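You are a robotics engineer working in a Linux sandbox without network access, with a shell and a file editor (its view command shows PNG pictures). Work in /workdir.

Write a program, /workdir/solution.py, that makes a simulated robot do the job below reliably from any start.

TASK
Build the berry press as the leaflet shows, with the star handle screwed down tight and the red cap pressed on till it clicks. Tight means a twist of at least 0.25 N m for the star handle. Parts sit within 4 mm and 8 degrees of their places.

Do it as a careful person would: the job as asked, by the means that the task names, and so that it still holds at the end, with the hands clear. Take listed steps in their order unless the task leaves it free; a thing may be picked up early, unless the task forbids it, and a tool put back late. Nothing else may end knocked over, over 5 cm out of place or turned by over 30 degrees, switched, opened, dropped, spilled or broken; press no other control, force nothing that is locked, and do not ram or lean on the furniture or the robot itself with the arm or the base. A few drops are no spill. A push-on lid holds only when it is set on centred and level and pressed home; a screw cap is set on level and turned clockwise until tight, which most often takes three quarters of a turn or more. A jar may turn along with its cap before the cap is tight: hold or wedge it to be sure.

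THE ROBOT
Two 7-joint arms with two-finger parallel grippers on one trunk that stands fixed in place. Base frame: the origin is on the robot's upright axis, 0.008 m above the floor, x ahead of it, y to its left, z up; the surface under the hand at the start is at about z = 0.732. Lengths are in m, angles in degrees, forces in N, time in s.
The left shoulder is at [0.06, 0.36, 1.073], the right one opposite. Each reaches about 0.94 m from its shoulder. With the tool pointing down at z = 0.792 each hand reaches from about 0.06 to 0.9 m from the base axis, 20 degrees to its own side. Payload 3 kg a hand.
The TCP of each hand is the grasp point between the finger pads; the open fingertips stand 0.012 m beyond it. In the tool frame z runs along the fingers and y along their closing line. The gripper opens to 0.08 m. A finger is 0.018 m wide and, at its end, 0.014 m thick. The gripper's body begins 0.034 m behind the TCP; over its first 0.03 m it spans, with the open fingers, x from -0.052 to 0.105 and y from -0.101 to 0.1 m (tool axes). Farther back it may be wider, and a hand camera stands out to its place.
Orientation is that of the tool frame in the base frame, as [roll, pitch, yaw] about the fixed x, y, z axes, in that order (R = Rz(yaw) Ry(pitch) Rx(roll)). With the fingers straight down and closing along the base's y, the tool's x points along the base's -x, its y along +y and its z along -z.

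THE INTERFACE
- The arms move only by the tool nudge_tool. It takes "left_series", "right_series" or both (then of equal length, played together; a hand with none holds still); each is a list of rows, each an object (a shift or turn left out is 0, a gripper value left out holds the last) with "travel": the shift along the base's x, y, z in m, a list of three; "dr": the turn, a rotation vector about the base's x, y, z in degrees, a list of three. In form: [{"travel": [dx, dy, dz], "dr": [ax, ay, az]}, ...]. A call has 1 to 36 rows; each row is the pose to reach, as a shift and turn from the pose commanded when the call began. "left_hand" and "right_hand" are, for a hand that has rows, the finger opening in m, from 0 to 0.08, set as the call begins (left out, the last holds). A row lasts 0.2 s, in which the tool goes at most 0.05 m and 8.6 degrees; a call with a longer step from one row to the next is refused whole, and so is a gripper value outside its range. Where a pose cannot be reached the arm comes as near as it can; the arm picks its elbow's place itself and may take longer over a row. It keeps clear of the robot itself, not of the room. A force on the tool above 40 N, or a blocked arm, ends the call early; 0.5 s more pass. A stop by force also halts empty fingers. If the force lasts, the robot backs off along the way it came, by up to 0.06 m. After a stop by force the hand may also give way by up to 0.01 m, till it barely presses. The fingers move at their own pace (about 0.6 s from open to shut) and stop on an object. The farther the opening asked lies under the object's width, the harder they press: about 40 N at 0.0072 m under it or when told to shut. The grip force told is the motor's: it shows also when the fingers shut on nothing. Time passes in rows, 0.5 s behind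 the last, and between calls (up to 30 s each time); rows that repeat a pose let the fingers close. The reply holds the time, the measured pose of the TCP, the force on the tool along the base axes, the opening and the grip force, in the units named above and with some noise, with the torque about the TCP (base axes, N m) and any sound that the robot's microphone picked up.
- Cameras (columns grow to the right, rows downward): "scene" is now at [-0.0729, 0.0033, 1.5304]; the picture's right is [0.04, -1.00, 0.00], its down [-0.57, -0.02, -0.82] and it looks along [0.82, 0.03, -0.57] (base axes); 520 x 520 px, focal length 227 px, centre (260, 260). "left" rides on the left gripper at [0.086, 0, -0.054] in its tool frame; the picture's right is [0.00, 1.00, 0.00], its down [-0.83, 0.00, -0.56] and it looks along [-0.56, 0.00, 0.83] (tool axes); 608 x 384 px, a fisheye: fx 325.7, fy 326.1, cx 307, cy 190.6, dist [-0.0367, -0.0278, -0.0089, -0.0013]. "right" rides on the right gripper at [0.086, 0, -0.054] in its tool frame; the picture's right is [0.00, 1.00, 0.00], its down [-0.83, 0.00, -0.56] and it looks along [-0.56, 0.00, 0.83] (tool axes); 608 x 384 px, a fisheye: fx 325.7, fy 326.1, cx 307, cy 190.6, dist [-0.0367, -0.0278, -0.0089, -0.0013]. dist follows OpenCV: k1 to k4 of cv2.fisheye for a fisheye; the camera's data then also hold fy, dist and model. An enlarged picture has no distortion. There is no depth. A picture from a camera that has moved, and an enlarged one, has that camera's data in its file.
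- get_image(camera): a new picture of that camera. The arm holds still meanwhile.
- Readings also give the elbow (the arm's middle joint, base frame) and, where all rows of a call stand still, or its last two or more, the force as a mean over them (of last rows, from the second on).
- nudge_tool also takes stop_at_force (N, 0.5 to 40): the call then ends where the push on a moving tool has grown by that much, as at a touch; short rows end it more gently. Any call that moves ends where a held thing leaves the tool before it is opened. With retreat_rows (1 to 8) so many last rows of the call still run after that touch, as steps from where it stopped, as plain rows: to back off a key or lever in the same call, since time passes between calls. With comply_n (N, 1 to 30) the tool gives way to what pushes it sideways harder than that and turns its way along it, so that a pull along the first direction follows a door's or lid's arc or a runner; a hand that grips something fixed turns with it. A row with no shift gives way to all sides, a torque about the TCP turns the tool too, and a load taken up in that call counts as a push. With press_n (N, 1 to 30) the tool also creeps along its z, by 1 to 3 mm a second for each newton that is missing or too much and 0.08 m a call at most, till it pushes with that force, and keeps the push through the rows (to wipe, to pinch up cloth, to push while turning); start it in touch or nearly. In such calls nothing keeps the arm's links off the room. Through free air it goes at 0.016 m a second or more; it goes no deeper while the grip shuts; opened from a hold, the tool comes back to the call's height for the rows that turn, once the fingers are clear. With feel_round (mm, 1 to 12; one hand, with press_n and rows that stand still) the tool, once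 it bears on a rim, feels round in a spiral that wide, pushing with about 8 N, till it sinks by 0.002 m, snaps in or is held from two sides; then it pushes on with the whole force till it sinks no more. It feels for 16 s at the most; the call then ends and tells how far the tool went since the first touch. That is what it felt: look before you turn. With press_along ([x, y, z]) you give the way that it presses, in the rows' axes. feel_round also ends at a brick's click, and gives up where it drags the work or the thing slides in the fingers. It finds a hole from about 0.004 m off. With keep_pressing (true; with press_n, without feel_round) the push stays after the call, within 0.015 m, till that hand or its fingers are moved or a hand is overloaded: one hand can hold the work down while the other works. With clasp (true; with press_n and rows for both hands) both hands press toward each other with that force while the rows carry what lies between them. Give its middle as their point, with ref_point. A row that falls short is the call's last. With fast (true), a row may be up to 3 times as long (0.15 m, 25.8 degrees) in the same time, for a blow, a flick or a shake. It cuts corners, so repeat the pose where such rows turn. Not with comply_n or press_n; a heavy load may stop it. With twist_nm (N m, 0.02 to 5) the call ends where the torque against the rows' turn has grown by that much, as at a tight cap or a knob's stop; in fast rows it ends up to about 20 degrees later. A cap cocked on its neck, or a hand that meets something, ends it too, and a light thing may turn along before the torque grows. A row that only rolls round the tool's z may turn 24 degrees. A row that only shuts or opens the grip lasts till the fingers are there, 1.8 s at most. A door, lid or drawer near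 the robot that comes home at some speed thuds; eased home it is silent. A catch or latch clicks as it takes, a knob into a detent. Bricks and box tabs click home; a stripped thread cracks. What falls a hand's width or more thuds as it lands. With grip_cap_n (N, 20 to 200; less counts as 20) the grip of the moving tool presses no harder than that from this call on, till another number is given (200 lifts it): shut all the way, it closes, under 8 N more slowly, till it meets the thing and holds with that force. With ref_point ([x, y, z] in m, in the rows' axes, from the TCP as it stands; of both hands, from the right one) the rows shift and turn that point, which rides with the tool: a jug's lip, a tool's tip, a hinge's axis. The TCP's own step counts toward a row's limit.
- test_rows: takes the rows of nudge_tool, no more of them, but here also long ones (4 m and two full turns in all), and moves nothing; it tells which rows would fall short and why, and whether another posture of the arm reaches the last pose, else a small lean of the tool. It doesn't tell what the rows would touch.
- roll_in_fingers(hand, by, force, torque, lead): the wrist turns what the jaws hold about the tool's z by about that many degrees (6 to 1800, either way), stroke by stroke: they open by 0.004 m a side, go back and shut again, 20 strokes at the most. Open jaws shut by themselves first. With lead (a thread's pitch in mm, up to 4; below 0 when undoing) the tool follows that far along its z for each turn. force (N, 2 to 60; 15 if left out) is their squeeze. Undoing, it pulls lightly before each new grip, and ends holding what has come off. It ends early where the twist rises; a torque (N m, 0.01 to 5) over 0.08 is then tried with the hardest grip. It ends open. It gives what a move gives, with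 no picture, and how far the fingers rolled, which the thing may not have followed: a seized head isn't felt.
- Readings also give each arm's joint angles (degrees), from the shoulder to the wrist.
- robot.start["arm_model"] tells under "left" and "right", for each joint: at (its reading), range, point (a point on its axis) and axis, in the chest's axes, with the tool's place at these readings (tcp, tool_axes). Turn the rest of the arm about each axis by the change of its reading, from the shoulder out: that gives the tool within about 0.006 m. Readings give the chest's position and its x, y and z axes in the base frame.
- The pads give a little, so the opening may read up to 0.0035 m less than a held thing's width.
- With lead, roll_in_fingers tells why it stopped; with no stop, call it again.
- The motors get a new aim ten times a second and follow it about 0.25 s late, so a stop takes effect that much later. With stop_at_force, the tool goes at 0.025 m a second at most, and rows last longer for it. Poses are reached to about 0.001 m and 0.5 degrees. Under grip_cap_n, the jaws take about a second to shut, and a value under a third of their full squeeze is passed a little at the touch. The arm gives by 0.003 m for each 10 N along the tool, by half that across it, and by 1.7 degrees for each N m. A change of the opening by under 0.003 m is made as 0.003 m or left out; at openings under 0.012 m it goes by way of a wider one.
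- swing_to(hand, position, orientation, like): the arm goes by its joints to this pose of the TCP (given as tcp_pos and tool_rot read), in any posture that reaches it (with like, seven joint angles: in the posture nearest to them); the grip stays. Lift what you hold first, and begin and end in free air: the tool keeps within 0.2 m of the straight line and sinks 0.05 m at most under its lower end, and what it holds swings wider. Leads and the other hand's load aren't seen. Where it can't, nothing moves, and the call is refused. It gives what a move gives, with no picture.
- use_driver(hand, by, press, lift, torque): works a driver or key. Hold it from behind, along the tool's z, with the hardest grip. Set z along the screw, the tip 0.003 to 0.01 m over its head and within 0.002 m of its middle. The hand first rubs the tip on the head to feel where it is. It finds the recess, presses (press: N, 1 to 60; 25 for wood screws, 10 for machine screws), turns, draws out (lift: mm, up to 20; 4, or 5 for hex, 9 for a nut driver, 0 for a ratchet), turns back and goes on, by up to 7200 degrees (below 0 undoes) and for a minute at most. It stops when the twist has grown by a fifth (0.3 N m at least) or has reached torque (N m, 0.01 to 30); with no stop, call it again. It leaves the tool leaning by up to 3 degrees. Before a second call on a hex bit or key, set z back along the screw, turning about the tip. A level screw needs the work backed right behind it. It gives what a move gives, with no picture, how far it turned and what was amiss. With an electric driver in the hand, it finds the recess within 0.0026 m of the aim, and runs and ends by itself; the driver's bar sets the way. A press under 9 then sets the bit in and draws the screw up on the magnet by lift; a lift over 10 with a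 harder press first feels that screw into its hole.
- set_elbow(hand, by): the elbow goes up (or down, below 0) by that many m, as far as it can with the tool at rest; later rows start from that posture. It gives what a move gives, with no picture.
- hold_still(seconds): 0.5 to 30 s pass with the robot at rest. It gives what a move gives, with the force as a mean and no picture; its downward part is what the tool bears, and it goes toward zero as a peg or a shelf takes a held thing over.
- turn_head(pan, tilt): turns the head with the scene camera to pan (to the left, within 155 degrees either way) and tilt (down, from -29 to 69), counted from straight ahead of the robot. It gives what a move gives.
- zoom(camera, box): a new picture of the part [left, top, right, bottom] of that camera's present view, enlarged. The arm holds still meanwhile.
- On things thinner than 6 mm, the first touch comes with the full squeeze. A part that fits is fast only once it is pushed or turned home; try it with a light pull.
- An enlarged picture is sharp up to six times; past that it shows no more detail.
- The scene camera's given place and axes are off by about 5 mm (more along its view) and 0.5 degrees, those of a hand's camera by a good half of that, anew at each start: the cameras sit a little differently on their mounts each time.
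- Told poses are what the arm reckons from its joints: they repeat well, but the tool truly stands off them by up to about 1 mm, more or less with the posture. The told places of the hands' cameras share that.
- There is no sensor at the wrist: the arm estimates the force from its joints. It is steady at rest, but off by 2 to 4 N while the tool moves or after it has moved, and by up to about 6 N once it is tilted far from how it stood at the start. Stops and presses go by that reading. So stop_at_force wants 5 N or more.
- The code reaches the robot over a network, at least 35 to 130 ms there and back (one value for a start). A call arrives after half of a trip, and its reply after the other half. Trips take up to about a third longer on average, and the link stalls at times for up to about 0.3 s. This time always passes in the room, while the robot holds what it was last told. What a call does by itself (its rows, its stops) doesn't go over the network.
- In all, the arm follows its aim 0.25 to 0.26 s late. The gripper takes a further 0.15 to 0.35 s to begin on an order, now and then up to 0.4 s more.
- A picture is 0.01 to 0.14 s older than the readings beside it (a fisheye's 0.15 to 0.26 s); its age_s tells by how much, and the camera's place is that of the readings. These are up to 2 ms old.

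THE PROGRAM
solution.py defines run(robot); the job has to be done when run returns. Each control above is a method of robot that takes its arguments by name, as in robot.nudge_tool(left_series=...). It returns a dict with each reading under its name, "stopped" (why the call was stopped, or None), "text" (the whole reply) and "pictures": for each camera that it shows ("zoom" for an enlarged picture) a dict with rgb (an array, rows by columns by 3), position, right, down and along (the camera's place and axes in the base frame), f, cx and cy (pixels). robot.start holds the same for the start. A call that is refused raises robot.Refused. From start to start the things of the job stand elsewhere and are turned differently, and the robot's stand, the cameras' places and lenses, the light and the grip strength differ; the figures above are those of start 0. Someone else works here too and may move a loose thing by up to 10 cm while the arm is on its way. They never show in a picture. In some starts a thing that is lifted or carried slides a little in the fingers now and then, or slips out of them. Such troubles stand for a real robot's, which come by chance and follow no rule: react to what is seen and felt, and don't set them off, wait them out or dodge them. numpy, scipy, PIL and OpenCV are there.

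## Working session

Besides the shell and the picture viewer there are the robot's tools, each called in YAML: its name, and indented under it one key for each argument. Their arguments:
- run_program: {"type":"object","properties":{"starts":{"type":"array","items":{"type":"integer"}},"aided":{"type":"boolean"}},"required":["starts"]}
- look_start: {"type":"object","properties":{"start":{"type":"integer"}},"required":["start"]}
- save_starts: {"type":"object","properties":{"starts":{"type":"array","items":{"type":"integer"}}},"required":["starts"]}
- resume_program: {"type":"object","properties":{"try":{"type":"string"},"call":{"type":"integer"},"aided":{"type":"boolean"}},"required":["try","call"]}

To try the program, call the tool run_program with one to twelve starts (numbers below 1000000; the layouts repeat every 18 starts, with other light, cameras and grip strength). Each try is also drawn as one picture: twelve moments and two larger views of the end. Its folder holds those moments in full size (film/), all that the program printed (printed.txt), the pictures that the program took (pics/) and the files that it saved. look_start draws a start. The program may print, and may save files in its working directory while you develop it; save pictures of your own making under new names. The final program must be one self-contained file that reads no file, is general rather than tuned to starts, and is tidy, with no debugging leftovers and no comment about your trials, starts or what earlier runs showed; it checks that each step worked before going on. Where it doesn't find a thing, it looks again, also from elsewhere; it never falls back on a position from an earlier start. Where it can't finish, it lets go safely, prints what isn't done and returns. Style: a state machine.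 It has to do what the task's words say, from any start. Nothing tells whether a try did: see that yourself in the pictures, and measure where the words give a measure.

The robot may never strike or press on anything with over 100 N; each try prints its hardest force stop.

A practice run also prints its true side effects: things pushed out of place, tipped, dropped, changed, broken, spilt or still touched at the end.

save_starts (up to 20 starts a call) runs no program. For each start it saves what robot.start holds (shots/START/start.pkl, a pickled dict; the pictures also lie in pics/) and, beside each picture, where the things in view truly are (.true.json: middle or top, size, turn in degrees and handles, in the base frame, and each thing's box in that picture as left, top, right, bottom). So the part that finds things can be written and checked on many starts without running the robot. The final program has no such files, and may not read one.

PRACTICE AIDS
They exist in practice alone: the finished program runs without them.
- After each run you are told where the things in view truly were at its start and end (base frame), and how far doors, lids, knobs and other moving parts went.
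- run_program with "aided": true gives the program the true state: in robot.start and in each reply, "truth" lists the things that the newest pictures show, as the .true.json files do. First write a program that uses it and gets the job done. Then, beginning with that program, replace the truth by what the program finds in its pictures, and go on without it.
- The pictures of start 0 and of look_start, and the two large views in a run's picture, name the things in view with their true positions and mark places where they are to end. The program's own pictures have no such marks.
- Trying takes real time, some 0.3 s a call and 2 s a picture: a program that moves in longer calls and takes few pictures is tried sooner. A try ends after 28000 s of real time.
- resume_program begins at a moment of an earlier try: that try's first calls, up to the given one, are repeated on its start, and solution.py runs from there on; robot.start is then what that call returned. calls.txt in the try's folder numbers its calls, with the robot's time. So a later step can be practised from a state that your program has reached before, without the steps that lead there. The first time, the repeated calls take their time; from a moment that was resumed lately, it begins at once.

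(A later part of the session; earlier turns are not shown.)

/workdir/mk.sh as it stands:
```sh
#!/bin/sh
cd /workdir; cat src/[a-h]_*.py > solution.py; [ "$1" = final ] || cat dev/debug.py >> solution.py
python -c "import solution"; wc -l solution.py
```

run_program:
  starts: [502,503,504,505,506,507,508,509,510,511,512,513]
  aided: false

```text
start 502: the program ran to its end; ended at 1124 s after 577 calls; force stops 0; side effects: none; picture: runs/059_start502/film.png
truly, at the start (base frame, m): berry press pan middle [0.692, -0.057, 0.828], turned -89.0 degrees; oak stave middle [0.745, 0.089, 0.788], turned -89.0 degrees; oak stave middle [0.744, 0.141, 0.788], turned -89.0 degrees; oak stave middle [0.743, 0.193, 0.788], turned -89.0 degrees; oak stave middle [0.741, 0.245, 0.788], turned -89.0 degrees; oak stave middle [0.645, 0.087, 0.788], turned -89.0 degrees; oak stave middle [0.644, 0.139, 0.788], turned -89.0 degrees; oak stave middle [0.643, 0.191, 0.788], turned -89.0 degrees; oak stave middle [0.641, 0.243, 0.788], turned -89.0 degrees; basket hoop middle [0.763, -0.263, 0.752], turned 124.0 degrees; pressing plate middle [0.798, -0.45, 0.764], turned 82.0 degrees; spacer block middle [0.587, 0.061, 0.765], turned 4.0 degrees; thrust washer middle [0.569, -0.259, 0.745], turned -72.0 degrees; star handle middle [0.685, -0.462, 0.747], turned 5.0 degrees; spindle cap middle [0.802, 0.205, 0.753], turned -94.0 degrees; press parts board middle [0.699, -0.057, 0.746], turned -89.0 degrees
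truly, at the end (base frame, m): berry press pan middle [0.65, -0.059, 0.828], turned -88.0 degrees; oak stave middle [0.708, -0.057, 0.8], turned -178.0 degrees; oak stave middle [0.63, -0.028, 0.8], turned 137.0 degrees; oak stave middle [0.661, -0.012, 0.8], turned -88.0 degrees; oak stave middle [0.693, -0.025, 0.8], turned -133.0 degrees; oak stave middle [0.63, -0.092, 0.8], turned -134.0 degrees; oak stave middle [0.664, -0.105, 0.8], turned 92.0 degrees; oak stave middle [0.616, -0.06, 0.8], turned 1.0 degrees; oak stave middle [0.695, -0.09, 0.8], turned 137.0 degrees; basket hoop middle [0.664, -0.059, 0.819], turned 124.0 degrees; pressing plate middle [0.661, -0.059, 0.794], turned 103.0 degrees; spacer block middle [0.662, -0.058, 0.837], turned 6.0 degrees; thrust washer middle [0.662, -0.058, 0.864], turned -129.0 degrees; star handle middle [0.662, -0.059, 0.881], turned 16.0 degrees; spindle cap middle [0.662, -0.059, 0.911], turned -95.0 degrees
carry: the right hand did not arrive: stopped in row 4 (right hand): the held thing left the tool; the commanded pose is now the measured one
approach: the spacer is not where it should be
The press is built.

start 503: the program ran to its end; ended at 1844 s after 692 calls; force stops 0; side effects: none; picture: runs/059_start503/film.png
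truly, at the start (base frame, m): berry press pan middle [0.645, -0.095, 0.831], turned 77.0 degrees; oak stave middle [0.715, 0.057, 0.791], turned -85.0 degrees; oak stave middle [0.71, 0.109, 0.791], turned -85.0 degrees; oak stave middle [0.706, 0.161, 0.791], turned -85.0 degrees; oak stave middle [0.701, 0.212, 0.791], turned -85.0 degrees; oak stave middle [0.615, 0.048, 0.791], turned -85.0 degrees; oak stave middle [0.611, 0.1, 0.791], turned -85.0 degrees; oak stave middle [0.606, 0.152, 0.791], turned -85.0 degrees; oak stave middle [0.601, 0.204, 0.791], turned -85.0 degrees; basket hoop middle [0.748, -0.266, 0.755], turned -85.0 degrees; pressing plate middle [0.741, -0.389, 0.767], turned -72.0 degrees; spacer block middle [0.576, -0.372, 0.768], turned 101.0 degrees; thrust washer middle [0.696, -0.518, 0.742], turned -171.0 degrees; star handle middle [0.63, -0.446, 0.758], turned -166.0 degrees; spindle cap middle [0.632, 0.248, 0.756], turned -107.0 degrees; press parts board middle [0.678, -0.092, 0.748], turned -85.0 degrees
truly, at the end (base frame, m): berry press pan middle [0.645, -0.096, 0.831], turned 77.0 degrees; oak stave middle [0.678, -0.103, 0.803], turned 166.0 degrees; oak stave middle [0.594, -0.117, 0.803], turned -148.0 degrees; oak stave middle [0.644, -0.048, 0.803], turned -103.0 degrees; oak stave middle [0.609, -0.054, 0.803], turned -58.0 degrees; oak stave middle [0.589, -0.082, 0.803], turned 167.0 degrees; oak stave middle [0.673, -0.068, 0.803], turned -148.0 degrees; oak stave middle [0.658, -0.132, 0.803], turned 122.0 degrees; oak stave middle [0.624, -0.138, 0.803], turned 77.0 degrees; basket hoop middle [0.633, -0.093, 0.821], turned -48.0 degrees; pressing plate middle [0.634, -0.094, 0.797], turned -70.0 degrees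; spacer block middle [0.634, -0.093, 0.84], turned 164.0 degrees; thrust washer middle [0.633, -0.094, 0.867], turned -128.0 degrees; star handle middle [0.634, -0.093, 0.884], turned 175.0 degrees; spindle cap middle [0.634, -0.093, 0.914], turned -110.0 degrees
carry: the left hand did not arrive: stopped in row 4 (left hand): the held thing left the tool; the commanded pose is now the measured one
insert: the stave caught on its way down
insert: the stave caught on its way down
inspect: the stave is not where it should be
The press is built.

start 504: the program ran to its end; ended at 1069 s after 521 calls; force stops 0; side effects: none; picture: runs/059_start504/film.png
truly, at the start (base frame, m): berry press pan middle [0.654, 0.003, 0.837], turned -84.0 degrees; oak stave middle [0.695, 0.153, 0.797], turned -84.0 degrees; oak stave middle [0.69, 0.205, 0.797], turned -84.0 degrees; oak stave middle [0.685, 0.257, 0.797], turned -84.0 degrees; oak stave middle [0.679, 0.308, 0.797], turned -84.0 degrees; oak stave middle [0.596, 0.143, 0.797], turned -84.0 degrees; oak stave middle [0.591, 0.195, 0.797], turned -84.0 degrees; oak stave middle [0.585, 0.246, 0.797], turned -84.0 degrees; oak stave middle [0.58, 0.298, 0.797], turned -84.0 degrees; basket hoop middle [0.734, -0.169, 0.761], turned -84.0 degrees; pressing plate middle [0.742, -0.358, 0.773], turned -84.0 degrees; spacer block middle [0.625, -0.408, 0.77], turned 82.0 degrees; thrust washer middle [0.616, -0.198, 0.757], turned 47.0 degrees; star handle middle [0.586, -0.315, 0.764], turned 3.0 degrees; spindle cap middle [0.532, 0.273, 0.762], turned -131.0 degrees; press parts board middle [0.661, 0.004, 0.754], turned -84.0 degrees
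truly, at the end (base frame, m): berry press pan middle [0.654, 0.003, 0.837], turned -84.0 degrees; oak stave middle [0.62, 0.0, 0.809], turned -174.0 degrees; oak stave middle [0.695, 0.04, 0.809], turned -129.0 degrees; oak stave middle [0.661, 0.05, 0.809], turned 96.0 degrees; oak stave middle [0.631, 0.033, 0.809], turned -39.0 degrees; oak stave middle [0.712, 0.009, 0.809], turned 6.0 degrees; oak stave middle [0.637, -0.032, 0.809], turned 51.0 degrees; oak stave middle [0.702, -0.025, 0.809], turned -39.0 degrees; oak stave middle [0.671, -0.041, 0.809], turned 95.0 degrees; basket hoop middle [0.666, 0.004, 0.827], turned -79.0 degrees; pressing plate middle [0.666, 0.004, 0.803], turned -48.0 degrees; spacer block middle [0.665, 0.004, 0.846], turned 179.0 degrees; thrust washer middle [0.665, 0.004, 0.873], turned 68.0 degrees; star handle middle [0.666, 0.004, 0.89], turned 80.0 degrees; spindle cap middle [0.666, 0.004, 0.92], turned -129.0 degrees
park: the stave needs another grip
The press is built.

start 505: the program ran to its end; ended at 1309 s after 613 calls; force stops 0; side effects: none; picture: runs/059_start505/film.png
truly, at the start (base frame, m): berry press pan middle [0.785, 0.143, 0.827], turned -86.0 degrees; oak stave middle [0.831, 0.292, 0.787], turned -86.0 degrees; oak stave middle [0.827, 0.344, 0.787], turned -86.0 degrees; oak stave middle [0.823, 0.396, 0.787], turned -86.0 degrees; oak stave middle [0.819, 0.447, 0.787], turned -86.0 degrees; oak stave middle [0.731, 0.284, 0.787], turned -86.0 degrees; oak stave middle [0.727, 0.336, 0.787], turned -86.0 degrees; oak stave middle [0.723, 0.388, 0.787], turned -86.0 degrees; oak stave middle [0.719, 0.44, 0.787], turned -86.0 degrees; basket hoop middle [0.86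, -0.032, 0.751], turned -86.0 degrees; pressing plate middle [0.917, -0.177, 0.763], turned -37.0 degrees; spacer block middle [0.703, -0.007, 0.764], turned 113.0 degrees; thrust washer middle [0.756, -0.134, 0.747], turned 30.0 degrees; star handle middle [0.681, -0.256, 0.745], turned 26.0 degrees; spindle cap middle [0.676, 0.4, 0.752], turned -91.0 degrees
truly, at the end (base frame, m): berry press pan middle [0.785, 0.143, 0.827], turned -86.0 degrees; oak stave middle [0.8, 0.099, 0.799], turned -87.0 degrees; oak stave middle [0.832, 0.114, 0.799], turned -41.0 degrees; oak stave middle [0.843, 0.147, 0.799], turned -176.0 degrees; oak stave middle [0.751, 0.141, 0.799], turned -176.0 degrees; oak stave middle [0.762, 0.174, 0.799], turned -41.0 degrees; oak stave middle [0.767, 0.109, 0.799], turned -130.0 degrees; oak stave middle [0.827, 0.179, 0.799], turned -131.0 degrees; oak stave middle [0.793, 0.19, 0.799], turned -86.0 degrees; basket hoop middle [0.797, 0.145, 0.818], turned -113.0 degrees; pressing plate middle [0.798, 0.144, 0.793], turned -81.0 degrees; spacer block middle [0.797, 0.144, 0.836], turned 116.0 degrees; thrust washer middle [0.796, 0.144, 0.863], turned 94.0 degrees; star handle middle [0.797, 0.144, 0.88], turned 136.0 degrees; spindle cap middle [0.797, 0.144, 0.91], turned -73.0 degrees
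carry: the right hand did not arrive: stopped in row 12 (right hand): the held thing left the tool; the commanded pose is now the measured one
The press is built.

start 506: the program ran to its end; ended at 1025 s after 478 calls; force stops 0; side effects: none; picture: runs/059_start506/film.png
truly, at the start (base frame, m): berry press pan middle [0.654, -0.01, 0.833], turned 174.0 degrees; oak stave middle [0.725, 0.129, 0.793], turned -96.0 degrees; oak stave middle [0.731, 0.181, 0.793], turned -96.0 degrees; oak stave middle [0.736, 0.232, 0.793], turned -96.0 degrees; oak stave middle [0.742, 0.284, 0.793], turned -96.0 degrees; oak stave middle [0.625, 0.14, 0.793], turned -96.0 degrees; oak stave middle [0.631, 0.192, 0.793], turned -96.0 degrees; oak stave middle [0.637, 0.243, 0.793], turned -96.0 degrees; oak stave middle [0.643, 0.295, 0.793], turned -96.0 degrees; basket hoop middle [0.703, -0.218, 0.757], turned -94.0 degrees; pressing plate middle [0.712, -0.403, 0.769], turned 155.0 degrees; spacer block middle [0.488, -0.309, 0.769], turned 148.0 degrees; thrust washer middle [0.598, -0.241, 0.753], turned 84.0 degrees; star handle middle [0.605, -0.324, 0.76], turned -87.0 degrees; spindle cap middle [0.688, 0.211, 0.758], turned 153.0 degrees; berry press leaflet middle [0.9, -0.35, 0.872], turned -90.0 degrees
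truly, at the end (base frame, m): berry press pan middle [0.654, -0.01, 0.833], turned 174.0 degrees; oak stave middle [0.624, 0.013, 0.806], turned 128.0 degrees; oak stave middle [0.657, 0.023, 0.806], turned -95.0 degrees; oak stave middle [0.617, -0.051, 0.805], turned -141.0 degrees; oak stave middle [0.689, 0.007, 0.805], turned -140.0 degrees; oak stave middle [0.682, -0.058, 0.805], turned 129.0 degrees; oak stave middle [0.699, -0.027, 0.805], turned -6.0 degrees; oak stave middle [0.607, -0.018, 0.805], turned 174.0 degrees; oak stave middle [0.649, -0.068, 0.806], turned 84.0 degrees; basket hoop middle [0.653, -0.024, 0.824], turned -102.0 degrees; pressing plate middle [0.652, -0.023, 0.799], turned -166.0 degrees; spacer block middle [0.652, -0.022, 0.842], turned -81.0 degrees; thrust washer middle [0.653, -0.022, 0.869], turned 107.0 degrees; star handle middle [0.653, -0.022, 0.886], turned -39.0 degrees; spindle cap middle [0.653, -0.022, 0.917], turned 156.0 degrees
The press is built.

start 507: the program ran to its end; ended at 1078 s after 507 calls; force stops 0; side effects: none; picture: runs/059_start507/film.png
truly, at the start (base frame, m): berry press pan middle [0.696, 0.09, 0.826], turned -92.0 degrees; oak stave middle [0.757, 0.233, 0.786], turned -92.0 degrees; oak stave middle [0.759, 0.285, 0.786], turned -92.0 degrees; oak stave middle [0.76, 0.337, 0.786], turned -92.0 degrees; oak stave middle [0.762, 0.389, 0.786], turned -92.0 degrees; oak stave middle [0.657, 0.236, 0.786], turned -92.0 degrees; oak stave middle [0.659, 0.288, 0.786], turned -92.0 degrees; oak stave middle [0.66, 0.34, 0.786], turned -92.0 degrees; oak stave middle [0.662, 0.392, 0.786], turned -92.0 degrees; basket hoop middle [0.781, -0.109, 0.75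], turned -7.0 degrees; pressing plate middle [0.713, -0.266, 0.762], turned -81.0 degrees; spacer block middle [0.575, -0.043, 0.763], turned 61.0 degrees; thrust washer middle [0.658, -0.078, 0.746], turned 77.0 degrees; star handle middle [0.593, -0.212, 0.753], turned 15.0 degrees; spindle cap middle [0.699, 0.318, 0.751], turned -85.0 degrees; press parts board middle [0.703, 0.09, 0.744], turned -92.0 degrees
truly, at the end (base frame, m): berry press pan middle [0.696, 0.09, 0.826], turned -92.0 degrees; oak stave middle [0.661, 0.091, 0.798], turned 178.0 degrees; oak stave middle [0.741, 0.122, 0.798], turned -137.0 degrees; oak stave middle [0.709, 0.136, 0.798], turned -92.0 degrees; oak stave middle [0.752, 0.089, 0.798], turned 179.0 degrees; oak stave middle [0.676, 0.123, 0.798], turned -47.0 degrees; oak stave middle [0.739, 0.056, 0.798], turned 133.0 degrees; oak stave middle [0.707, 0.043, 0.798], turned 88.0 degrees; oak stave middle [0.674, 0.058, 0.798], turned 43.0 degrees; basket hoop middle [0.707, 0.089, 0.816], turned -13.0 degrees; pressing plate middle [0.708, 0.089, 0.792], turned -13.0 degrees; spacer block middle [0.707, 0.09, 0.835], turned 89.0 degrees; thrust washer middle [0.708, 0.09, 0.862], turned 73.0 degrees; star handle middle [0.708, 0.09, 0.879], turned -49.0 degrees; spindle cap middle [0.708, 0.09, 0.909], turned -89.0 degrees
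carry: the left hand did not arrive: stopped in row 11 (left hand): the held thing left the tool; the commanded pose is now the measured one
The press is built.

start 508: the program ran to its end; ended at 1050 s after 488 calls; force stops 0; side effects: none; picture: runs/059_start508/film.png
truly, at the start (base frame, m): berry press pan middle [0.691, 0.05, 0.835], turned -93.0 degrees; oak stave middle [0.756, 0.191, 0.795], turned -93.0 degrees; oak stave middle [0.759, 0.243, 0.795], turned -93.0 degrees; oak stave middle [0.762, 0.295, 0.795], turned -93.0 degrees; oak stave middle [0.765, 0.347, 0.795], turned -93.0 degrees; oak stave middle [0.657, 0.197, 0.795], turned -93.0 degrees; oak stave middle [0.66, 0.249, 0.795], turned -93.0 degrees; oak stave middle [0.663, 0.301, 0.795], turned -93.0 degrees; oak stave middle [0.666, 0.353, 0.795], turned -93.0 degrees; basket hoop middle [0.743, -0.133, 0.759], turned -93.0 degrees; pressing plate middle [0.719, -0.358, 0.768], turned -163.0 degrees; spacer block middle [0.591, -0.111, 0.772], turned 57.0 degrees; thrust washer middle [0.573, -0.286, 0.755], turned 107.0 degrees; star handle middle [0.64, -0.25, 0.762], turned -172.0 degrees; press parts board middle [0.698, 0.049, 0.752], turned -93.0 degrees
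truly, at the end (base frame, m): berry press pan middle [0.691, 0.05, 0.835], turned -93.0 degrees; oak stave middle [0.673, 0.084, 0.807], turned 132.0 degrees; oak stave middle [0.706, 0.095, 0.807], turned -94.0 degrees; oak stave middle [0.738, 0.08, 0.807], turned -138.0 degrees; oak stave middle [0.669, 0.018, 0.807], turned -138.0 degrees; oak stave middle [0.749, 0.046, 0.807], turned -3.0 degrees; oak stave middle [0.657, 0.051, 0.807], turned 176.0 degrees; oak stave middle [0.7, 0.003, 0.807], turned 87.0 degrees; oak stave middle [0.734, 0.014, 0.807], turned 132.0 degrees; basket hoop middle [0.702, 0.048, 0.825], turned -47.0 degrees; pressing plate middle [0.702, 0.049, 0.801], turned -95.0 degrees; spacer block middle [0.703, 0.048, 0.844], turned -96.0 degrees; thrust washer middle [0.703, 0.049, 0.87], turned -31.0 degrees; star handle middle [0.703, 0.049, 0.887], turned 10.0 degrees; spindle cap middle [0.703, 0.049, 0.918], turned -11.0 degrees
The press is built.

start 509: the program ran to its end; ended at 1022 s after 491 calls; force stops 0; side effects: none; picture: runs/059_start509/film.png
truly, at the start (base frame, m): berry press pan middle [0.651, -0.08, 0.826], turned -95.0 degrees; oak stave middle [0.721, 0.06, 0.786], turned -95.0 degrees; oak stave middle [0.725, 0.112, 0.786], turned -95.0 degrees; oak stave middle [0.73, 0.163, 0.786], turned -95.0 degrees; oak stave middle [0.734, 0.215, 0.786], turned -95.0 degrees; oak stave middle [0.621, 0.069, 0.786], turned -95.0 degrees; oak stave middle [0.626, 0.12, 0.786], turned -95.0 degrees; oak stave middle [0.63, 0.172, 0.786], turned -95.0 degrees; oak stave middle [0.635, 0.224, 0.786], turned -95.0 degrees; basket hoop middle [0.697, -0.264, 0.75], turned -95.0 degrees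; pressing plate middle [0.653, -0.486, 0.759], turned 7.0 degrees; spacer block middle [0.585, -0.246, 0.763], turned -179.0 degrees; thrust washer middle [0.528, -0.239, 0.746], turned -169.0 degrees; star handle middle [0.697, -0.392, 0.753], turned -5.0 degrees; spindle cap middle [0.809, 0.247, 0.751], turned 83.0 degrees; berry press leaflet middle [0.893, -0.402, 0.864], turned -94.0 degrees
truly, at the end (base frame, m): berry press pan middle [0.651, -0.08, 0.826], turned -95.0 degrees; oak stave middle [0.634, -0.046, 0.798], turned 130.0 degrees; oak stave middle [0.628, -0.11, 0.798], turned -140.0 degrees; oak stave middle [0.699, -0.051, 0.798], turned -140.0 degrees; oak stave middle [0.667, -0.035, 0.798], turned -95.0 degrees; oak stave middle [0.693, -0.116, 0.798], turned -50.0 degrees; oak stave middle [0.659, -0.127, 0.798], turned 85.0 degrees; oak stave middle [0.618, -0.077, 0.798], turned -5.0 degrees; oak stave middle [0.71, -0.084, 0.798], turned -5.0 degrees; basket hoop middle [0.663, -0.08, 0.816], turned -68.0 degrees; pressing plate middle [0.663, -0.08, 0.792], turned 75.0 degrees; spacer block middle [0.663, -0.08, 0.835], turned 175.0 degrees; thrust washer middle [0.663, -0.081, 0.862], turned -174.0 degrees; star handle middle [0.663, -0.081, 0.879], turned 1.0 degrees; spindle cap middle [0.663, -0.081, 0.909], turned 80.0 degrees
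The press is built.

start 510: the program ran to its end; ended at 1231 s after 588 calls; force stops 0; side effects: none; picture: runs/059_start510/film.png
truly, at the start (base frame, m): berry press pan middle [0.647, -0.011, 0.831], turned -95.0 degrees; oak stave middle [0.716, 0.129, 0.791], turned -95.0 degrees; oak stave middle [0.72, 0.181, 0.791], turned -95.0 degrees; oak stave middle [0.724, 0.232, 0.791], turned -95.0 degrees; oak stave middle [0.728, 0.284, 0.791], turned -95.0 degrees; oak stave middle [0.616, 0.137, 0.791], turned -95.0 degrees; oak stave middle [0.62, 0.189, 0.791], turned -95.0 degrees; oak stave middle [0.624, 0.241, 0.791], turned -95.0 degrees; oak stave middle [0.629, 0.292, 0.791], turned -95.0 degrees; basket hoop middle [0.694, -0.196, 0.755], turned -95.0 degrees; pressing plate middle [0.704, -0.42, 0.765], turned 174.0 degrees; spacer block middle [0.488, -0.274, 0.764], turned -145.0 degrees; thrust washer middle [0.598, -0.252, 0.751], turned 15.0 degrees; star handle middle [0.577, -0.147, 0.758], turned -72.0 degrees; spindle cap middle [0.765, 0.333, 0.756], turned -8.0 degrees; berry press leaflet middle [0.878, -0.317, 0.869], turned -94.0 degrees
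truly, at the end (base frame, m): berry press pan middle [0.647, -0.011, 0.831], turned -95.0 degrees; oak stave middle [0.629, 0.023, 0.803], turned 130.0 degrees; oak stave middle [0.662, 0.034, 0.803], turned -95.0 degrees; oak stave middle [0.624, -0.042, 0.803], turned -139.0 degrees; oak stave middle [0.694, 0.018, 0.803], turned -140.0 degrees; oak stave middle [0.705, -0.016, 0.803], turned -5.0 degrees; oak stave middle [0.613, -0.008, 0.803], turned 176.0 degrees; oak stave middle [0.689, -0.047, 0.803], turned 129.0 degrees; oak stave middle [0.655, -0.057, 0.803], turned 86.0 degrees; basket hoop middle [0.659, -0.01, 0.821], turned -99.0 degrees; pressing plate middle [0.659, -0.011, 0.797], turned -167.0 degrees; spacer block middle [0.66, -0.012, 0.84], turned 121.0 degrees; thrust washer middle [0.658, -0.012, 0.867], turned 9.0 degrees; star handle middle [0.659, -0.012, 0.884], turned -51.0 degrees; spindle cap middle [0.659, -0.012, 0.914], turned -12.0 degrees
carry: the left hand did not arrive: stopped in row 5 (left hand): the held thing left the tool; the commanded pose is now the measured one
park: the stave needs another grip
park: the stave needs another grip
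The press is built.

start 511: the program ran to its end; ended at 1215 s after 670 calls; force stops 0; side effects: none; picture: runs/059_start511/film.png
truly, at the start (base frame, m): berry press pan middle [0.703, -0.126, 0.832], turned -96.0 degrees; oak stave middle [0.775, 0.013, 0.792], turned -96.0 degrees; oak stave middle [0.78, 0.064, 0.792], turned -96.0 degrees; oak stave middle [0.786, 0.116, 0.792], turned -96.0 degrees; oak stave middle [0.791, 0.168, 0.792], turned -96.0 degrees; oak stave middle [0.675, 0.023, 0.792], turned -96.0 degrees; oak stave middle [0.681, 0.075, 0.792], turned -96.0 degrees; oak stave middle [0.686, 0.127, 0.792], turned -96.0 degrees; oak stave middle [0.692, 0.178, 0.792], turned -96.0 degrees; basket hoop middle [0.752, -0.345, 0.756], turned -40.0 degrees; pressing plate middle [0.739, -0.493, 0.768], turned -138.0 degrees; spacer block middle [0.619, -0.309, 0.769], turned -61.0 degrees; thrust washer middle [0.563, -0.373, 0.752], turned 103.0 degrees; star handle middle [0.571, -0.487, 0.759], turned 106.0 degrees; spindle cap middle [0.622, 0.256, 0.757], turned -2.0 degrees; press parts board middle [0.71, -0.126, 0.75], turned -96.0 degrees
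truly, at the end (base frame, m): berry press pan middle [0.629, -0.092, 0.832], turned -110.0 degrees; oak stave middle [0.597, -0.08, 0.804], turned 160.0 degrees; oak stave middle [0.659, -0.139, 0.804], turned -65.0 degrees; oak stave middle [0.681, -0.078, 0.804], turned -155.0 degrees; oak stave middle [0.656, -0.054, 0.804], turned -111.0 degrees; oak stave middle [0.683, -0.113, 0.804], turned 161.0 degrees; oak stave middle [0.624, -0.14, 0.804], turned -111.0 degrees; oak stave middle [0.598, -0.116, 0.804], turned -155.0 degrees; oak stave middle [0.621, -0.055, 0.804], turned 115.0 degrees; basket hoop middle [0.638, -0.097, 0.822], turned -14.0 degrees; pressing plate middle [0.64, -0.097, 0.798], turned -113.0 degrees; spacer block middle [0.641, -0.096, 0.841], turned -170.0 degrees; thrust washer middle [0.64, -0.097, 0.868], turned 98.0 degrees; star handle middle [0.64, -0.097, 0.885], turned 112.0 degrees; spindle cap middle [0.64, -0.097, 0.915], turned -6.0 degrees
settle: the left hand did not arrive: it fell short
settle: the left hand did not arrive: it fell short
settle: the left hand did not arrive: it fell short
settle: the left hand did not arrive: it fell short
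settle: the left hand did not arrive: it fell short
The press is built.

start 512: the program ran to its end; ended at 1073 s after 523 calls; force stops 0; side effects: none; picture: runs/059_start512/film.png
truly, at the start (base frame, m): berry press pan middle [0.696, -0.06, 0.828], turned -94.0 degrees; oak stave middle [0.763, 0.08, 0.788], turned -94.0 degrees; oak stave middle [0.767, 0.132, 0.788], turned -94.0 degrees; oak stave middle [0.771, 0.184, 0.788], turned -94.0 degrees; oak stave middle [0.775, 0.236, 0.788], turned -94.0 degrees; oak stave middle [0.664, 0.087, 0.788], turned -94.0 degrees; oak stave middle [0.668, 0.139, 0.788], turned -94.0 degrees; oak stave middle [0.671, 0.191, 0.788], turned -94.0 degrees; oak stave middle [0.675, 0.243, 0.788], turned -94.0 degrees; basket hoop middle [0.745, -0.244, 0.752], turned -94.0 degrees; pressing plate middle [0.719, -0.466, 0.762], turned 178.0 degrees; spacer block middle [0.587, -0.236, 0.765], turned -123.0 degrees; thrust washer middle [0.738, -0.364, 0.748], turned 55.0 degrees; star handle middle [0.628, -0.424, 0.755], turned 23.0 degrees; spindle cap middle [0.666, 0.326, 0.753], turned -112.0 degrees; press parts board middle [0.703, -0.061, 0.746], turned -94.0 degrees
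truly, at the end (base frame, m): berry press pan middle [0.664, -0.037, 0.828], turned -95.0 degrees; oak stave middle [0.706, -0.074, 0.8], turned -50.0 degrees; oak stave middle [0.63, -0.034, 0.8], turned 175.0 degrees; oak stave middle [0.641, -0.067, 0.8], turned -140.0 degrees; oak stave middle [0.711, -0.008, 0.8], turned -140.0 degrees; oak stave middle [0.673, -0.084, 0.8], turned -95.0 degrees; oak stave middle [0.722, -0.042, 0.8], turned 175.0 degrees; oak stave middle [0.646, -0.003, 0.8], turned -50.0 degrees; oak stave middle [0.68, 0.008, 0.8], turned 85.0 degrees; basket hoop middle [0.676, -0.038, 0.818], turned -96.0 degrees; pressing plate middle [0.676, -0.039, 0.794], turned -129.0 degrees; spacer block middle [0.676, -0.039, 0.837], turned 75.0 degrees; thrust washer middle [0.676, -0.038, 0.864], turned 81.0 degrees; star handle middle [0.676, -0.038, 0.881], turned 7.0 degrees; spindle cap middle [0.676, -0.038, 0.911], turned -108.0 degrees
The press is built.

start 513: the program ran to its end; ended at 1016 s after 486 calls; force stops 0; side effects: none; picture: runs/059_start513/film.png
truly, at the start (base frame, m): berry press pan middle [0.697, 0.034, 0.834], turned 96.0 degrees; oak stave middle [0.791, 0.152, 0.794], turned -93.0 degrees; oak stave middle [0.794, 0.204, 0.794], turned -93.0 degrees; oak stave middle [0.797, 0.256, 0.794], turned -93.0 degrees; oak stave middle [0.8, 0.308, 0.794], turned -93.0 degrees; oak stave middle [0.692, 0.158, 0.794], turned -93.0 degrees; oak stave middle [0.695, 0.21, 0.794], turned -93.0 degrees; oak stave middle [0.697, 0.262, 0.794], turned -93.0 degrees; oak stave middle [0.7, 0.314, 0.794], turned -93.0 degrees; basket hoop middle [0.778, -0.173, 0.758], turned -93.0 degrees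; pressing plate middle [0.769, -0.361, 0.77], turned -119.0 degrees; spacer block middle [0.636, -0.154, 0.771], turned 57.0 degrees; thrust washer middle [0.574, -0.313, 0.75], turned 130.0 degrees; star handle middle [0.677, -0.27, 0.761], turned 68.0 degrees; spindle cap middle [0.642, 0.324, 0.759], turned 61.0 degrees; press parts board middle [0.733, 0.01, 0.752], turned -93.0 degrees
truly, at the end (base frame, m): berry press pan middle [0.698, 0.034, 0.834], turned 96.0 degrees; oak stave middle [0.656, -0.003, 0.806], turned -129.0 degrees; oak stave middle [0.721, 0.004, 0.806], turned -39.0 degrees; oak stave middle [0.64, 0.028, 0.806], turned -174.0 degrees; oak stave middle [0.732, 0.038, 0.806], turned -174.0 degrees; oak stave middle [0.69, -0.013, 0.806], turned -83.0 degrees; oak stave middle [0.65, 0.062, 0.806], turned 141.0 degrees; oak stave middle [0.681, 0.079, 0.806], turned 96.0 degrees; oak stave middle [0.715, 0.069, 0.806], turned -129.0 degrees; basket hoop middle [0.685, 0.034, 0.825], turned -86.0 degrees; pressing plate middle [0.685, 0.032, 0.8], turned -83.0 degrees; spacer block middle [0.685, 0.032, 0.843], turned -84.0 degrees; thrust washer middle [0.686, 0.032, 0.87], turned -71.0 degrees; star handle middle [0.686, 0.033, 0.887], turned 139.0 degrees; spindle cap middle [0.686, 0.033, 0.917], turned 61.0 degrees
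The press is built.
```

View /workdir/runs/059_start511/film.png

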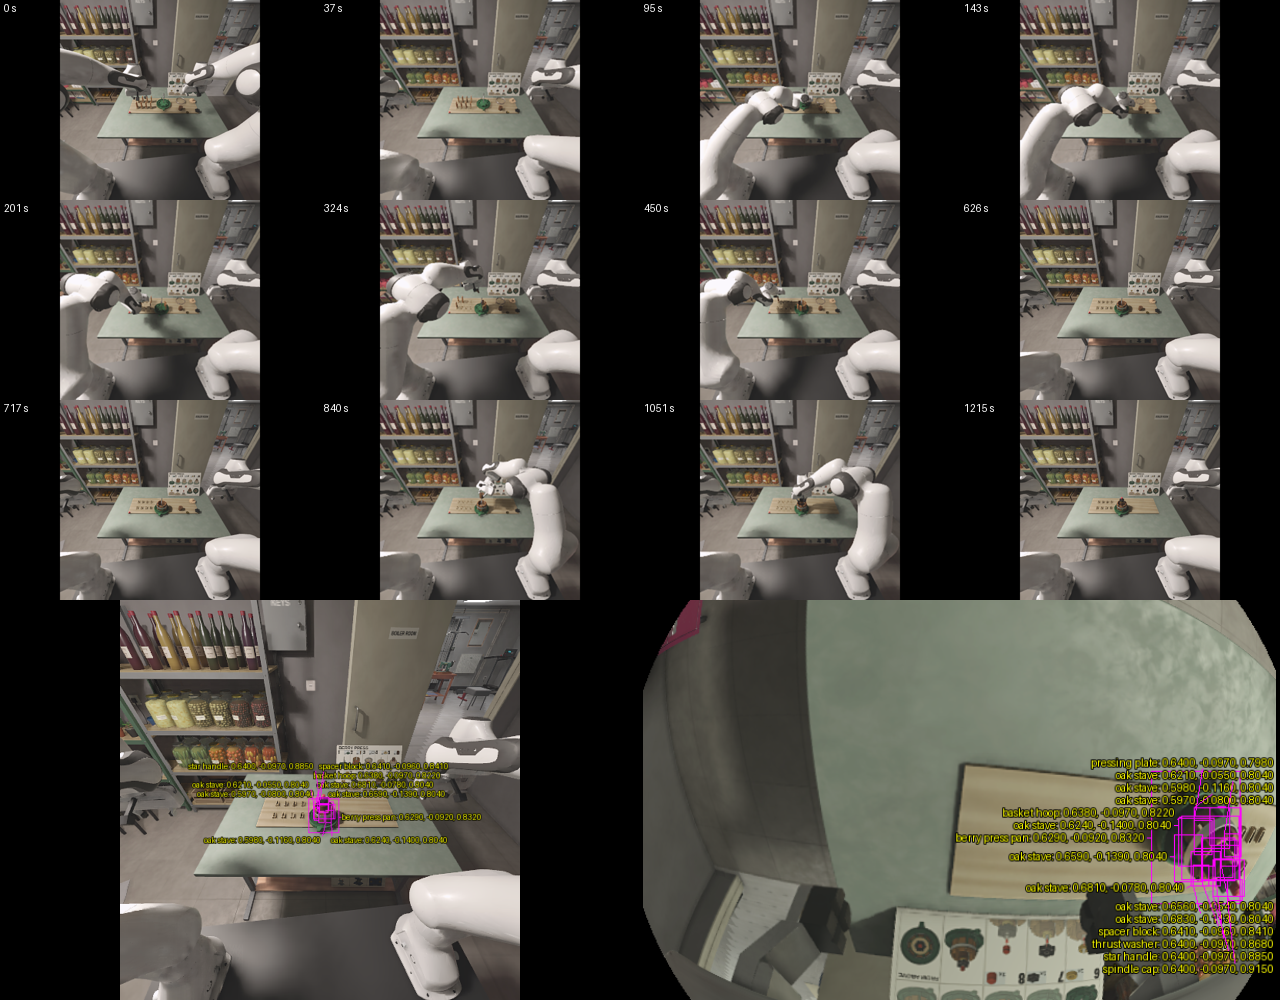

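```bash
cd /workdir && cp solution.py /tmp/final_v2.py && rm -rf /tmp/src_v2 && cp -r src /tmp/src_v2 && ls runs/059_start511 && grep -n -i -E 'short|swing|blocked|refus' runs/059_start511/calls.txt | cut -c1-260 | head -40; sed -n 300,306p runs/059_start511/calls.txt | cut -c1-300
```

```text
calls.txt
film
film.png
pics
printed.txt
solution.py
332:332 576.5 s swing_to
333:333 577.8 s swing_to
334:334 579.5 s swing_to
363:363 608.7 s swing_to
364:364 610.4 s swing_to
393:393 640.1 s swing_to
394:394 641.6 s swing_to
423:423 670.1 s swing_to
424:424 671.6 s swing_to
453:453 700.3 s swing_to
454:454 701.8 s swing_to
483:483 731.3 s swing_to
484:484 732.8 s swing_to
300 520.3 s nudge_tool
301 520.4 s get_image
302 520.6 s test_rows
303 522.8 s nudge_tool
304 522.8 s get_image
305 526.4 s test_rows
306 532.0 s nudge_tool
```

```bash
cd /workdir && sed -n 318,372p runs/059_start511/calls.txt | awk '{printf "%s:%s:%s ", $1,$2,$4}'; echo; sed -n 472,505p runs/059_start511/calls.txt | awk '{printf "%s:%s:%s ", $1,$2,$4}'; echo; cat dev/debug.py | head -120; cat dev/mkres2.py
```

```text
318:561.2:get_image 319:561.4:test_rows 320:563.6:nudge_tool 321:563.6:get_image 322:566.9:test_rows 323:570.9:nudge_tool 324:573.2:nudge_tool 325:573.3:test_rows 326:573.4:test_rows 327:573.4:test_rows 328:573.5:test_rows 329:573.6:test_rows 330:573.6:test_rows 331:575.0:nudge_tool 332:576.5:swing_to 333:577.8:swing_to 334:579.5:swing_to 335:580.5:nudge_tool 336:582.3:nudge_tool 337:583.6:nudge_tool 338:583.7:test_rows 339:588.1:nudge_tool 340:588.2:test_rows 341:594.1:nudge_tool 342:594.2:get_image 343:594.3:zoom 344:594.3:zoom 345:594.4:zoom 346:594.4:zoom 347:594.5:zoom 348:594.5:zoom 349:594.6:zoom 350:594.6:zoom 351:594.7:zoom 352:594.7:zoom 353:596.1:test_rows 354:602.3:nudge_tool 355:604.6:nudge_tool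 356:604.7:test_rows 357:604.8:test_rows 358:604.9:test_rows 359:604.9:test_rows 360:605.0:test_rows 361:605.0:test_rows 362:606.4:nudge_tool 363:608.7:swing_to 364:610.4:swing_to 365:612.1:nudge_tool 366:614.0:nudge_tool 367:615.4:nudge_tool 368:615.5:test_rows 369:619.8:nudge_tool 370:619.9:test_rows 371:625.9:nudge_tool 372:625.9:get_image 
472:717.2:zoom 473:718.5:test_rows 474:724.9:nudge_tool 475:727.2:nudge_tool 476:727.3:test_rows 477:727.4:test_rows 478:727.5:test_rows 479:727.5:test_rows 480:727.6:test_rows 481:727.7:test_rows 482:729.0:nudge_tool 483:731.3:swing_to 484:732.8:swing_to 485:735.9:nudge_tool 486:738.3:nudge_tool 487:745.5:nudge_tool 488:747.4:nudge_tool 489:749.4:nudge_tool 490:749.4:test_rows 491:754.6:nudge_tool 492:754.8:test_rows 493:756.5:nudge_tool 494:756.5:get_image 495:756.8:test_rows 496:759.0:nudge_tool 497:759.0:get_image 498:766.5:test_rows 499:770.6:nudge_tool 500:770.7:get_image 501:774.4:set_elbow 502:774.4:test_rows 503:776.4:nudge_tool 504:776.4:get_image 505:777.8:nudge_tool 


# ---- development only
import pickle,time,traceback
np.set_printoptions(suppress=True,linewidth=200,precision=1)
_B=None;_log=[];_truth=[]
_NAMES={'pan':'pan','stave':'stave','hoop':'hoop','pressing plate':'plate','spacer':'block','washer':'washer','star handle':'handle','red cap':'cap'}
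def _t(): return _B.link.readings['time_s']
_call=Link.call;_n=[0]
def _dcall(s,c,**a):
    r=_call(s,c,**a);_n[0]+=1
    ex=[x for x in r['text'].split('\n') if not x.startswith(('left_','right_','chest','head','time_s')) and 'joints allow' not in x and 'every row' not in x]
    if c in('zoom','get_image'):
        if r.get('truth'):
            if c=='get_image': _truth[:]=r['truth']
        S=_B.scene;h=a['camera']
        A={x.side:x for x in _B.arms}.get(h)
        p=dict(next(iter(r['pictures'].values())));del p['rgb']
        _log.append(dict(n=_n[0],state=_st[0],cam=h,pic=p,truth=r.get('truth'),tool=A and A.pose,opening=A and A.opening,load=A and A.load and A.load.pose,mount=(A or S).mount.pose,
            leaflet=np.unique(np.vstack(S.bench.shape.solids[2].lines),axis=0)*1000,pan=S.pan.pose,bench=S.bench.pose,parts=[p.pose for p in S.parts],part=_B.part and S.parts.index(_B.part)))
    elif ex or r['stopped'] or c in('swing_to','set_elbow'):
        h=_B.arm.side
        print('   ',_t(),'#',_n[0],c,[x.split('; the commanded')[0][:150] for x in ex],r.get(h+'_tcp_pos'),r.get(h+'_contact_force'),r.get(h+'_width'))
    return r
Link.call=_dcall
_vinit=View.__init__;_fits=[]
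def _dv(s,*a):
    _vinit(s,*a);s.n=_n[0]
View.__init__=_dv
_SH={id(k.shape):k.name for k in(PAN,STAVE,HOOP,PLATE,SPACER,WASHER,HANDLE,CAP)};_SH[id(RACK)]='rack';_SH[id(BOARD_WITH_STAVES)]='board'
_fit=fit
def fit(doubt,views,others):
    q=_fit(doubt,views,others);t=doubt.thing
    _fits.append(dict(n=_n[0],state=_st[0],name=_SH.get(id(t.shape)),views=[v.n for v in views],start=doubt.start,frame=doubt.frame,spread=doubt.spread,pose=t.pose,q=q,others=[(_SH.get(id(o.shape)),o.pose) for o in others if o is not t]))
    k=[k for k in(PAN,STAVE,HOOP,PLATE,SPACER,WASHER,HANDLE,CAP) if k.shape is t.shape]
    if k and views[0].hand is not None and _st[0]!='calibrate' and (_st[0]!='find' or q>.55):
        n=_NAMES[k[0].name];c=carry(t.pose,[0,-.012,.085]) if n=='pan' else t.place
        T=[x for x in _truth if x['name'].split()[-1]==n];d=change(doubt.start,t.pose);F=doubt.frame[:3,:3]
        s=f"      #{_n[0]} fit {n} v{len(views)} q{q:.2f} moved {d[0]@F*1000} {np.degrees(d[1]@F)} tilt {angle(t.pose[:3,2],UP):.0f}"
        if T:
            x=min(T,key=lambda x:norm(c-x['centre']));s+=f"/{x['tilt']} err {(c-x['centre'])*1000}"
        print(s)
    return q
_st=['']
def _wrap(name):
    f=getattr(Build,name)
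    def g(s):
        _st[0]=name
        print(_t(),'#',_n[0],name.upper(),s.part.kind.name if s.part else '',s.arm.side[0],np.degrees(s.arm.joints).round().astype(int),'w',s.arm.opening,'cpu',round(time.process_time()),
              f'cost {s.grasp.cost:.2f} lift {s.grasp.lift*1000:.0f} hold {s.part.kind.holds.index(s.hold) if s.hold in s.part.kind.holds else -1}' if name in('pick','insert') else '')
        return f(s)
    g.__name__=name;setattr(Build,name,g)
for _k in 'survey calibrate arrange find approach pick carry insert inspect screw press finish recover give_up park settle'.split():
    if hasattr(Build,_k): _wrap(_k)
_mis=Build.check_seat
def _desc():
    P=[t for t in _truth if 'pan' in t['name']]
    if not P: return ''
    P=P[0];pan=shift(*P['centre'])@turn('z',P['yaw'])@shift(0,.012,-.085);o=[];h=''
    for t in _truth:
        q=within(pan,t['centre'])*1000
        if norm(q[:2])>60 or t is P or 'board' in t['name']: continue
        if 'stave' in t['name']:
            b=round(bearing(q)/45)*45;o.append((b%360,f"{t['tilt']*np.sign(within(turn('z',b),q)[0]-46):.0f}"))
        else: h+=f"{t['name'].split()[-1]} d{norm(q[:2]):.0f}@{bearing(q)%360:.0f} z{q[2]:.0f} t{t['tilt']} "
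    return h+'| '+' '.join(x[1] for x in sorted(o))
def _dmis(s,*a):
    r=_mis(s,*a);print('      misfit',np.array(r)*[1000,1000,1],_desc());return r
Build.check_seat=_dmis
def run(robot):
    global _B
    _B=Build(robot)
    try: _B.run()
    except Exception: print(traceback.format_exc())
    pickle.dump(_log,open('log.pkl','wb'));pickle.dump(_fits,open('fits.pkl','wb'))
    print(' '*2500)
"""mkres2.py CALL script.py : resume a try that has no log; the state comes from the truth"""
import sys,glob
call,script=int(sys.argv[1]),sys.argv[2]
s=''.join(open(f).read() for f in sorted(glob.glob('/workdir/src/[a-h]_*.py')))+open('/workdir/dev/debug.py').read()
m=open('/workdir/dev/mkres.py').read()
s+=m[m.index('def show('):m.index('def run(robot)')].replace('{{','{').replace('}}','}')
s+=m[m.index('def states('):m.index("'''+open(script)")]
s+=f'''
def from_truth(B,T):
    S=B.scene
    P=[t for t in T if 'pan' in t['name']][0]
    S.pan.pose=shift(*P['centre'])@turn('z',P['yaw'])@shift(0,.012,-.085)
    for p in S.parts: p.pose=None
    for t in T:
        for p in S.parts:
            if p.pose is None and _NAMES[p.kind.name]==t['name'].split()[-1]:
                p.pose=shift(*t['centre'])@turn('z',t['yaw'])
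                if S.misfit(p)[0]<.012: p.seat,p.mounted,p.done=S.nearest_seat(p),True,True
                break
def run(robot):
    global _B
    B=_B=Build(robot);S=B.scene;_n[0]={call}
    from_truth(B,robot.start['truth'])
    S.bench.pose=S.rack.pose=shift(BOARD_AT[0],BOARD_AT[1],S.pan.place[2])@turn('z',BOARD_AT[2]+90)
    B.fallback=B.find
    try: go(B)
    except Exception: print(traceback.format_exc())
    pickle.dump(_log,open('log.pkl','wb'));pickle.dump(_fits,open('fits.pkl','wb'))
    print(' '*2500)
def recal(B):
    scene,views=B.scene,[]
    for a in B.arms: a.move(raised(a.pose,.03))
    B.use(None)
    for arm in B.arms:
        ahead = bearing(scene.pan.place - arm.linkage.shoulder)
        for heading, lean in (-80, 0), (-35, 72), (35, 72), (80, 0):
            arm.go_look(scene.pan.place + 0.06 * UP, 0.26, leaning(ahead + heading, lean), scene.obstacles())
            views.append(arm.view())
        arm.go_home(scene.obstacles())
    o=scene.overview()
    global locate
    keep=locate;true=scene.pan.pose
    def locate(thing,view,others):
        thing.pose=true
        return fit(Doubt(thing,4,(.01,.01,1)),[view],others)
    print('cal',calibrate(scene.pan,[o,*views],scene.things()))
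    locate=keep
    scene.find_leaflet([scene.glance(),o])
    scene.take_stock(o)
'''+open(script).read()
open('/workdir/solution.py','w').write(s)
```

```bash
cd /workdir && cat > solution.py <<'E'
def run(robot):
    print(robot.start["text"])
E
```

```text
(no output)
```

resume_program:
  try: "059_start511"
  call: 335
  aided: true

```text
start 511: the program ran to its end; ended at 582 s after 0 calls; force stops 0; side effects: none; picture: runs/060_start511/film.png
truly, at the start (base frame, m): berry press pan middle [0.703, -0.126, 0.832], turned -96.0 degrees; oak stave middle [0.775, 0.013, 0.792], turned -96.0 degrees; oak stave middle [0.78, 0.064, 0.792], turned -96.0 degrees; oak stave middle [0.786, 0.116, 0.792], turned -96.0 degrees; oak stave middle [0.791, 0.168, 0.792], turned -96.0 degrees; oak stave middle [0.675, 0.023, 0.792], turned -96.0 degrees; oak stave middle [0.681, 0.075, 0.792], turned -96.0 degrees; oak stave middle [0.686, 0.127, 0.792], turned -96.0 degrees; oak stave middle [0.692, 0.178, 0.792], turned -96.0 degrees; basket hoop middle [0.752, -0.345, 0.756], turned -40.0 degrees; pressing plate middle [0.739, -0.493, 0.768], turned -138.0 degrees; spacer block middle [0.619, -0.309, 0.769], turned -61.0 degrees; thrust washer middle [0.563, -0.373, 0.752], turned 103.0 degrees; star handle middle [0.571, -0.487, 0.759], turned 106.0 degrees; spindle cap middle [0.622, 0.256, 0.757], turned -2.0 degrees; press parts board middle [0.71, -0.126, 0.75], turned -96.0 degrees
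truly, at the end (base frame, m): berry press pan middle [0.629, -0.092, 0.832], turned -111.0 degrees; oak stave middle [0.598, -0.081, 0.804], turned 159.0 degrees; oak stave middle [0.659, -0.139, 0.804], turned -66.0 degrees; oak stave middle [0.68, -0.078, 0.804], turned -155.0 degrees; oak stave middle [0.655, -0.055, 0.804], turned -111.0 degrees; oak stave middle [0.682, -0.113, 0.804], turned 160.0 degrees; oak stave middle [0.624, -0.14, 0.804], turned -111.0 degrees; oak stave middle [0.598, -0.116, 0.804], turned -156.0 degrees; oak stave middle [0.621, -0.056, 0.804], turned 114.0 degrees; basket hoop middle [0.638, -0.098, 0.822], turned -15.0 degrees; pressing plate middle [0.737, -0.492, 0.768], turned -138.0 degrees; spacer block middle [0.616, -0.307, 0.769], turned -61.0 degrees; thrust washer middle [0.56, -0.372, 0.752], turned 103.0 degrees; star handle middle [0.569, -0.486, 0.759], turned 106.0 degrees; spindle cap middle [0.619, 0.257, 0.757], turned -2.0 degrees; press parts board middle [0.707, -0.125, 0.75], turned -96.0 degrees
time_s: 581.9
left_tcp_pos: [0.5908, -0.0516, 1.0692]
left_tool_rot: [179.6, 28.9, 135.1]
left_contact_force: [-1.5, 0.1, 0.0]
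left_torque: [-0.02, 0.06, 0.13]
left_width: 0.0556
left_grip_force: 0.0
left_joint angles: [34.7, 10.2, 3.0, 116.1, 6.2, 25.0, -12.2]
left_elbow: [0.1701, 0.278, 1.3691]
left hand out of reach, approached as far as the arm can: row 2 (row 2: the arm would meet the other arm; short by 0.021 m and 0.0 degrees)
right_tcp_pos: [0.6758, -0.1371, 0.8578]
right_tool_rot: [-179.9, 23.1, -44.8]
right_contact_force: [0.8, 0.5, 0.7]
right_torque: [0.16, 0.08, -0.04]
right_width: 0.0558
right_grip_force: 0.0
right_joint angles: [31.7, 42.2, -20.7, 90.1, 36.7, 67.6, -140.5]
right_elbow: [0.3051, -0.2431, 1.2552]
left joints allow a turn about the tool's z of: [0.0, -10.0]
chest position: [0.0002, -0.0, 1.0728]
chest axes: [[1.0, 0.0, 0.0], [0.0, 1.0, 0.0], [0.0, 0.0, 1.0]]
head pan, tilt: [-4.9, 41.5]
```

```bash
cd /workdir && ./mk.sh final && cmp solution.py /tmp/final_v2.py && echo same
```

```text
1786 solution.py
same
```

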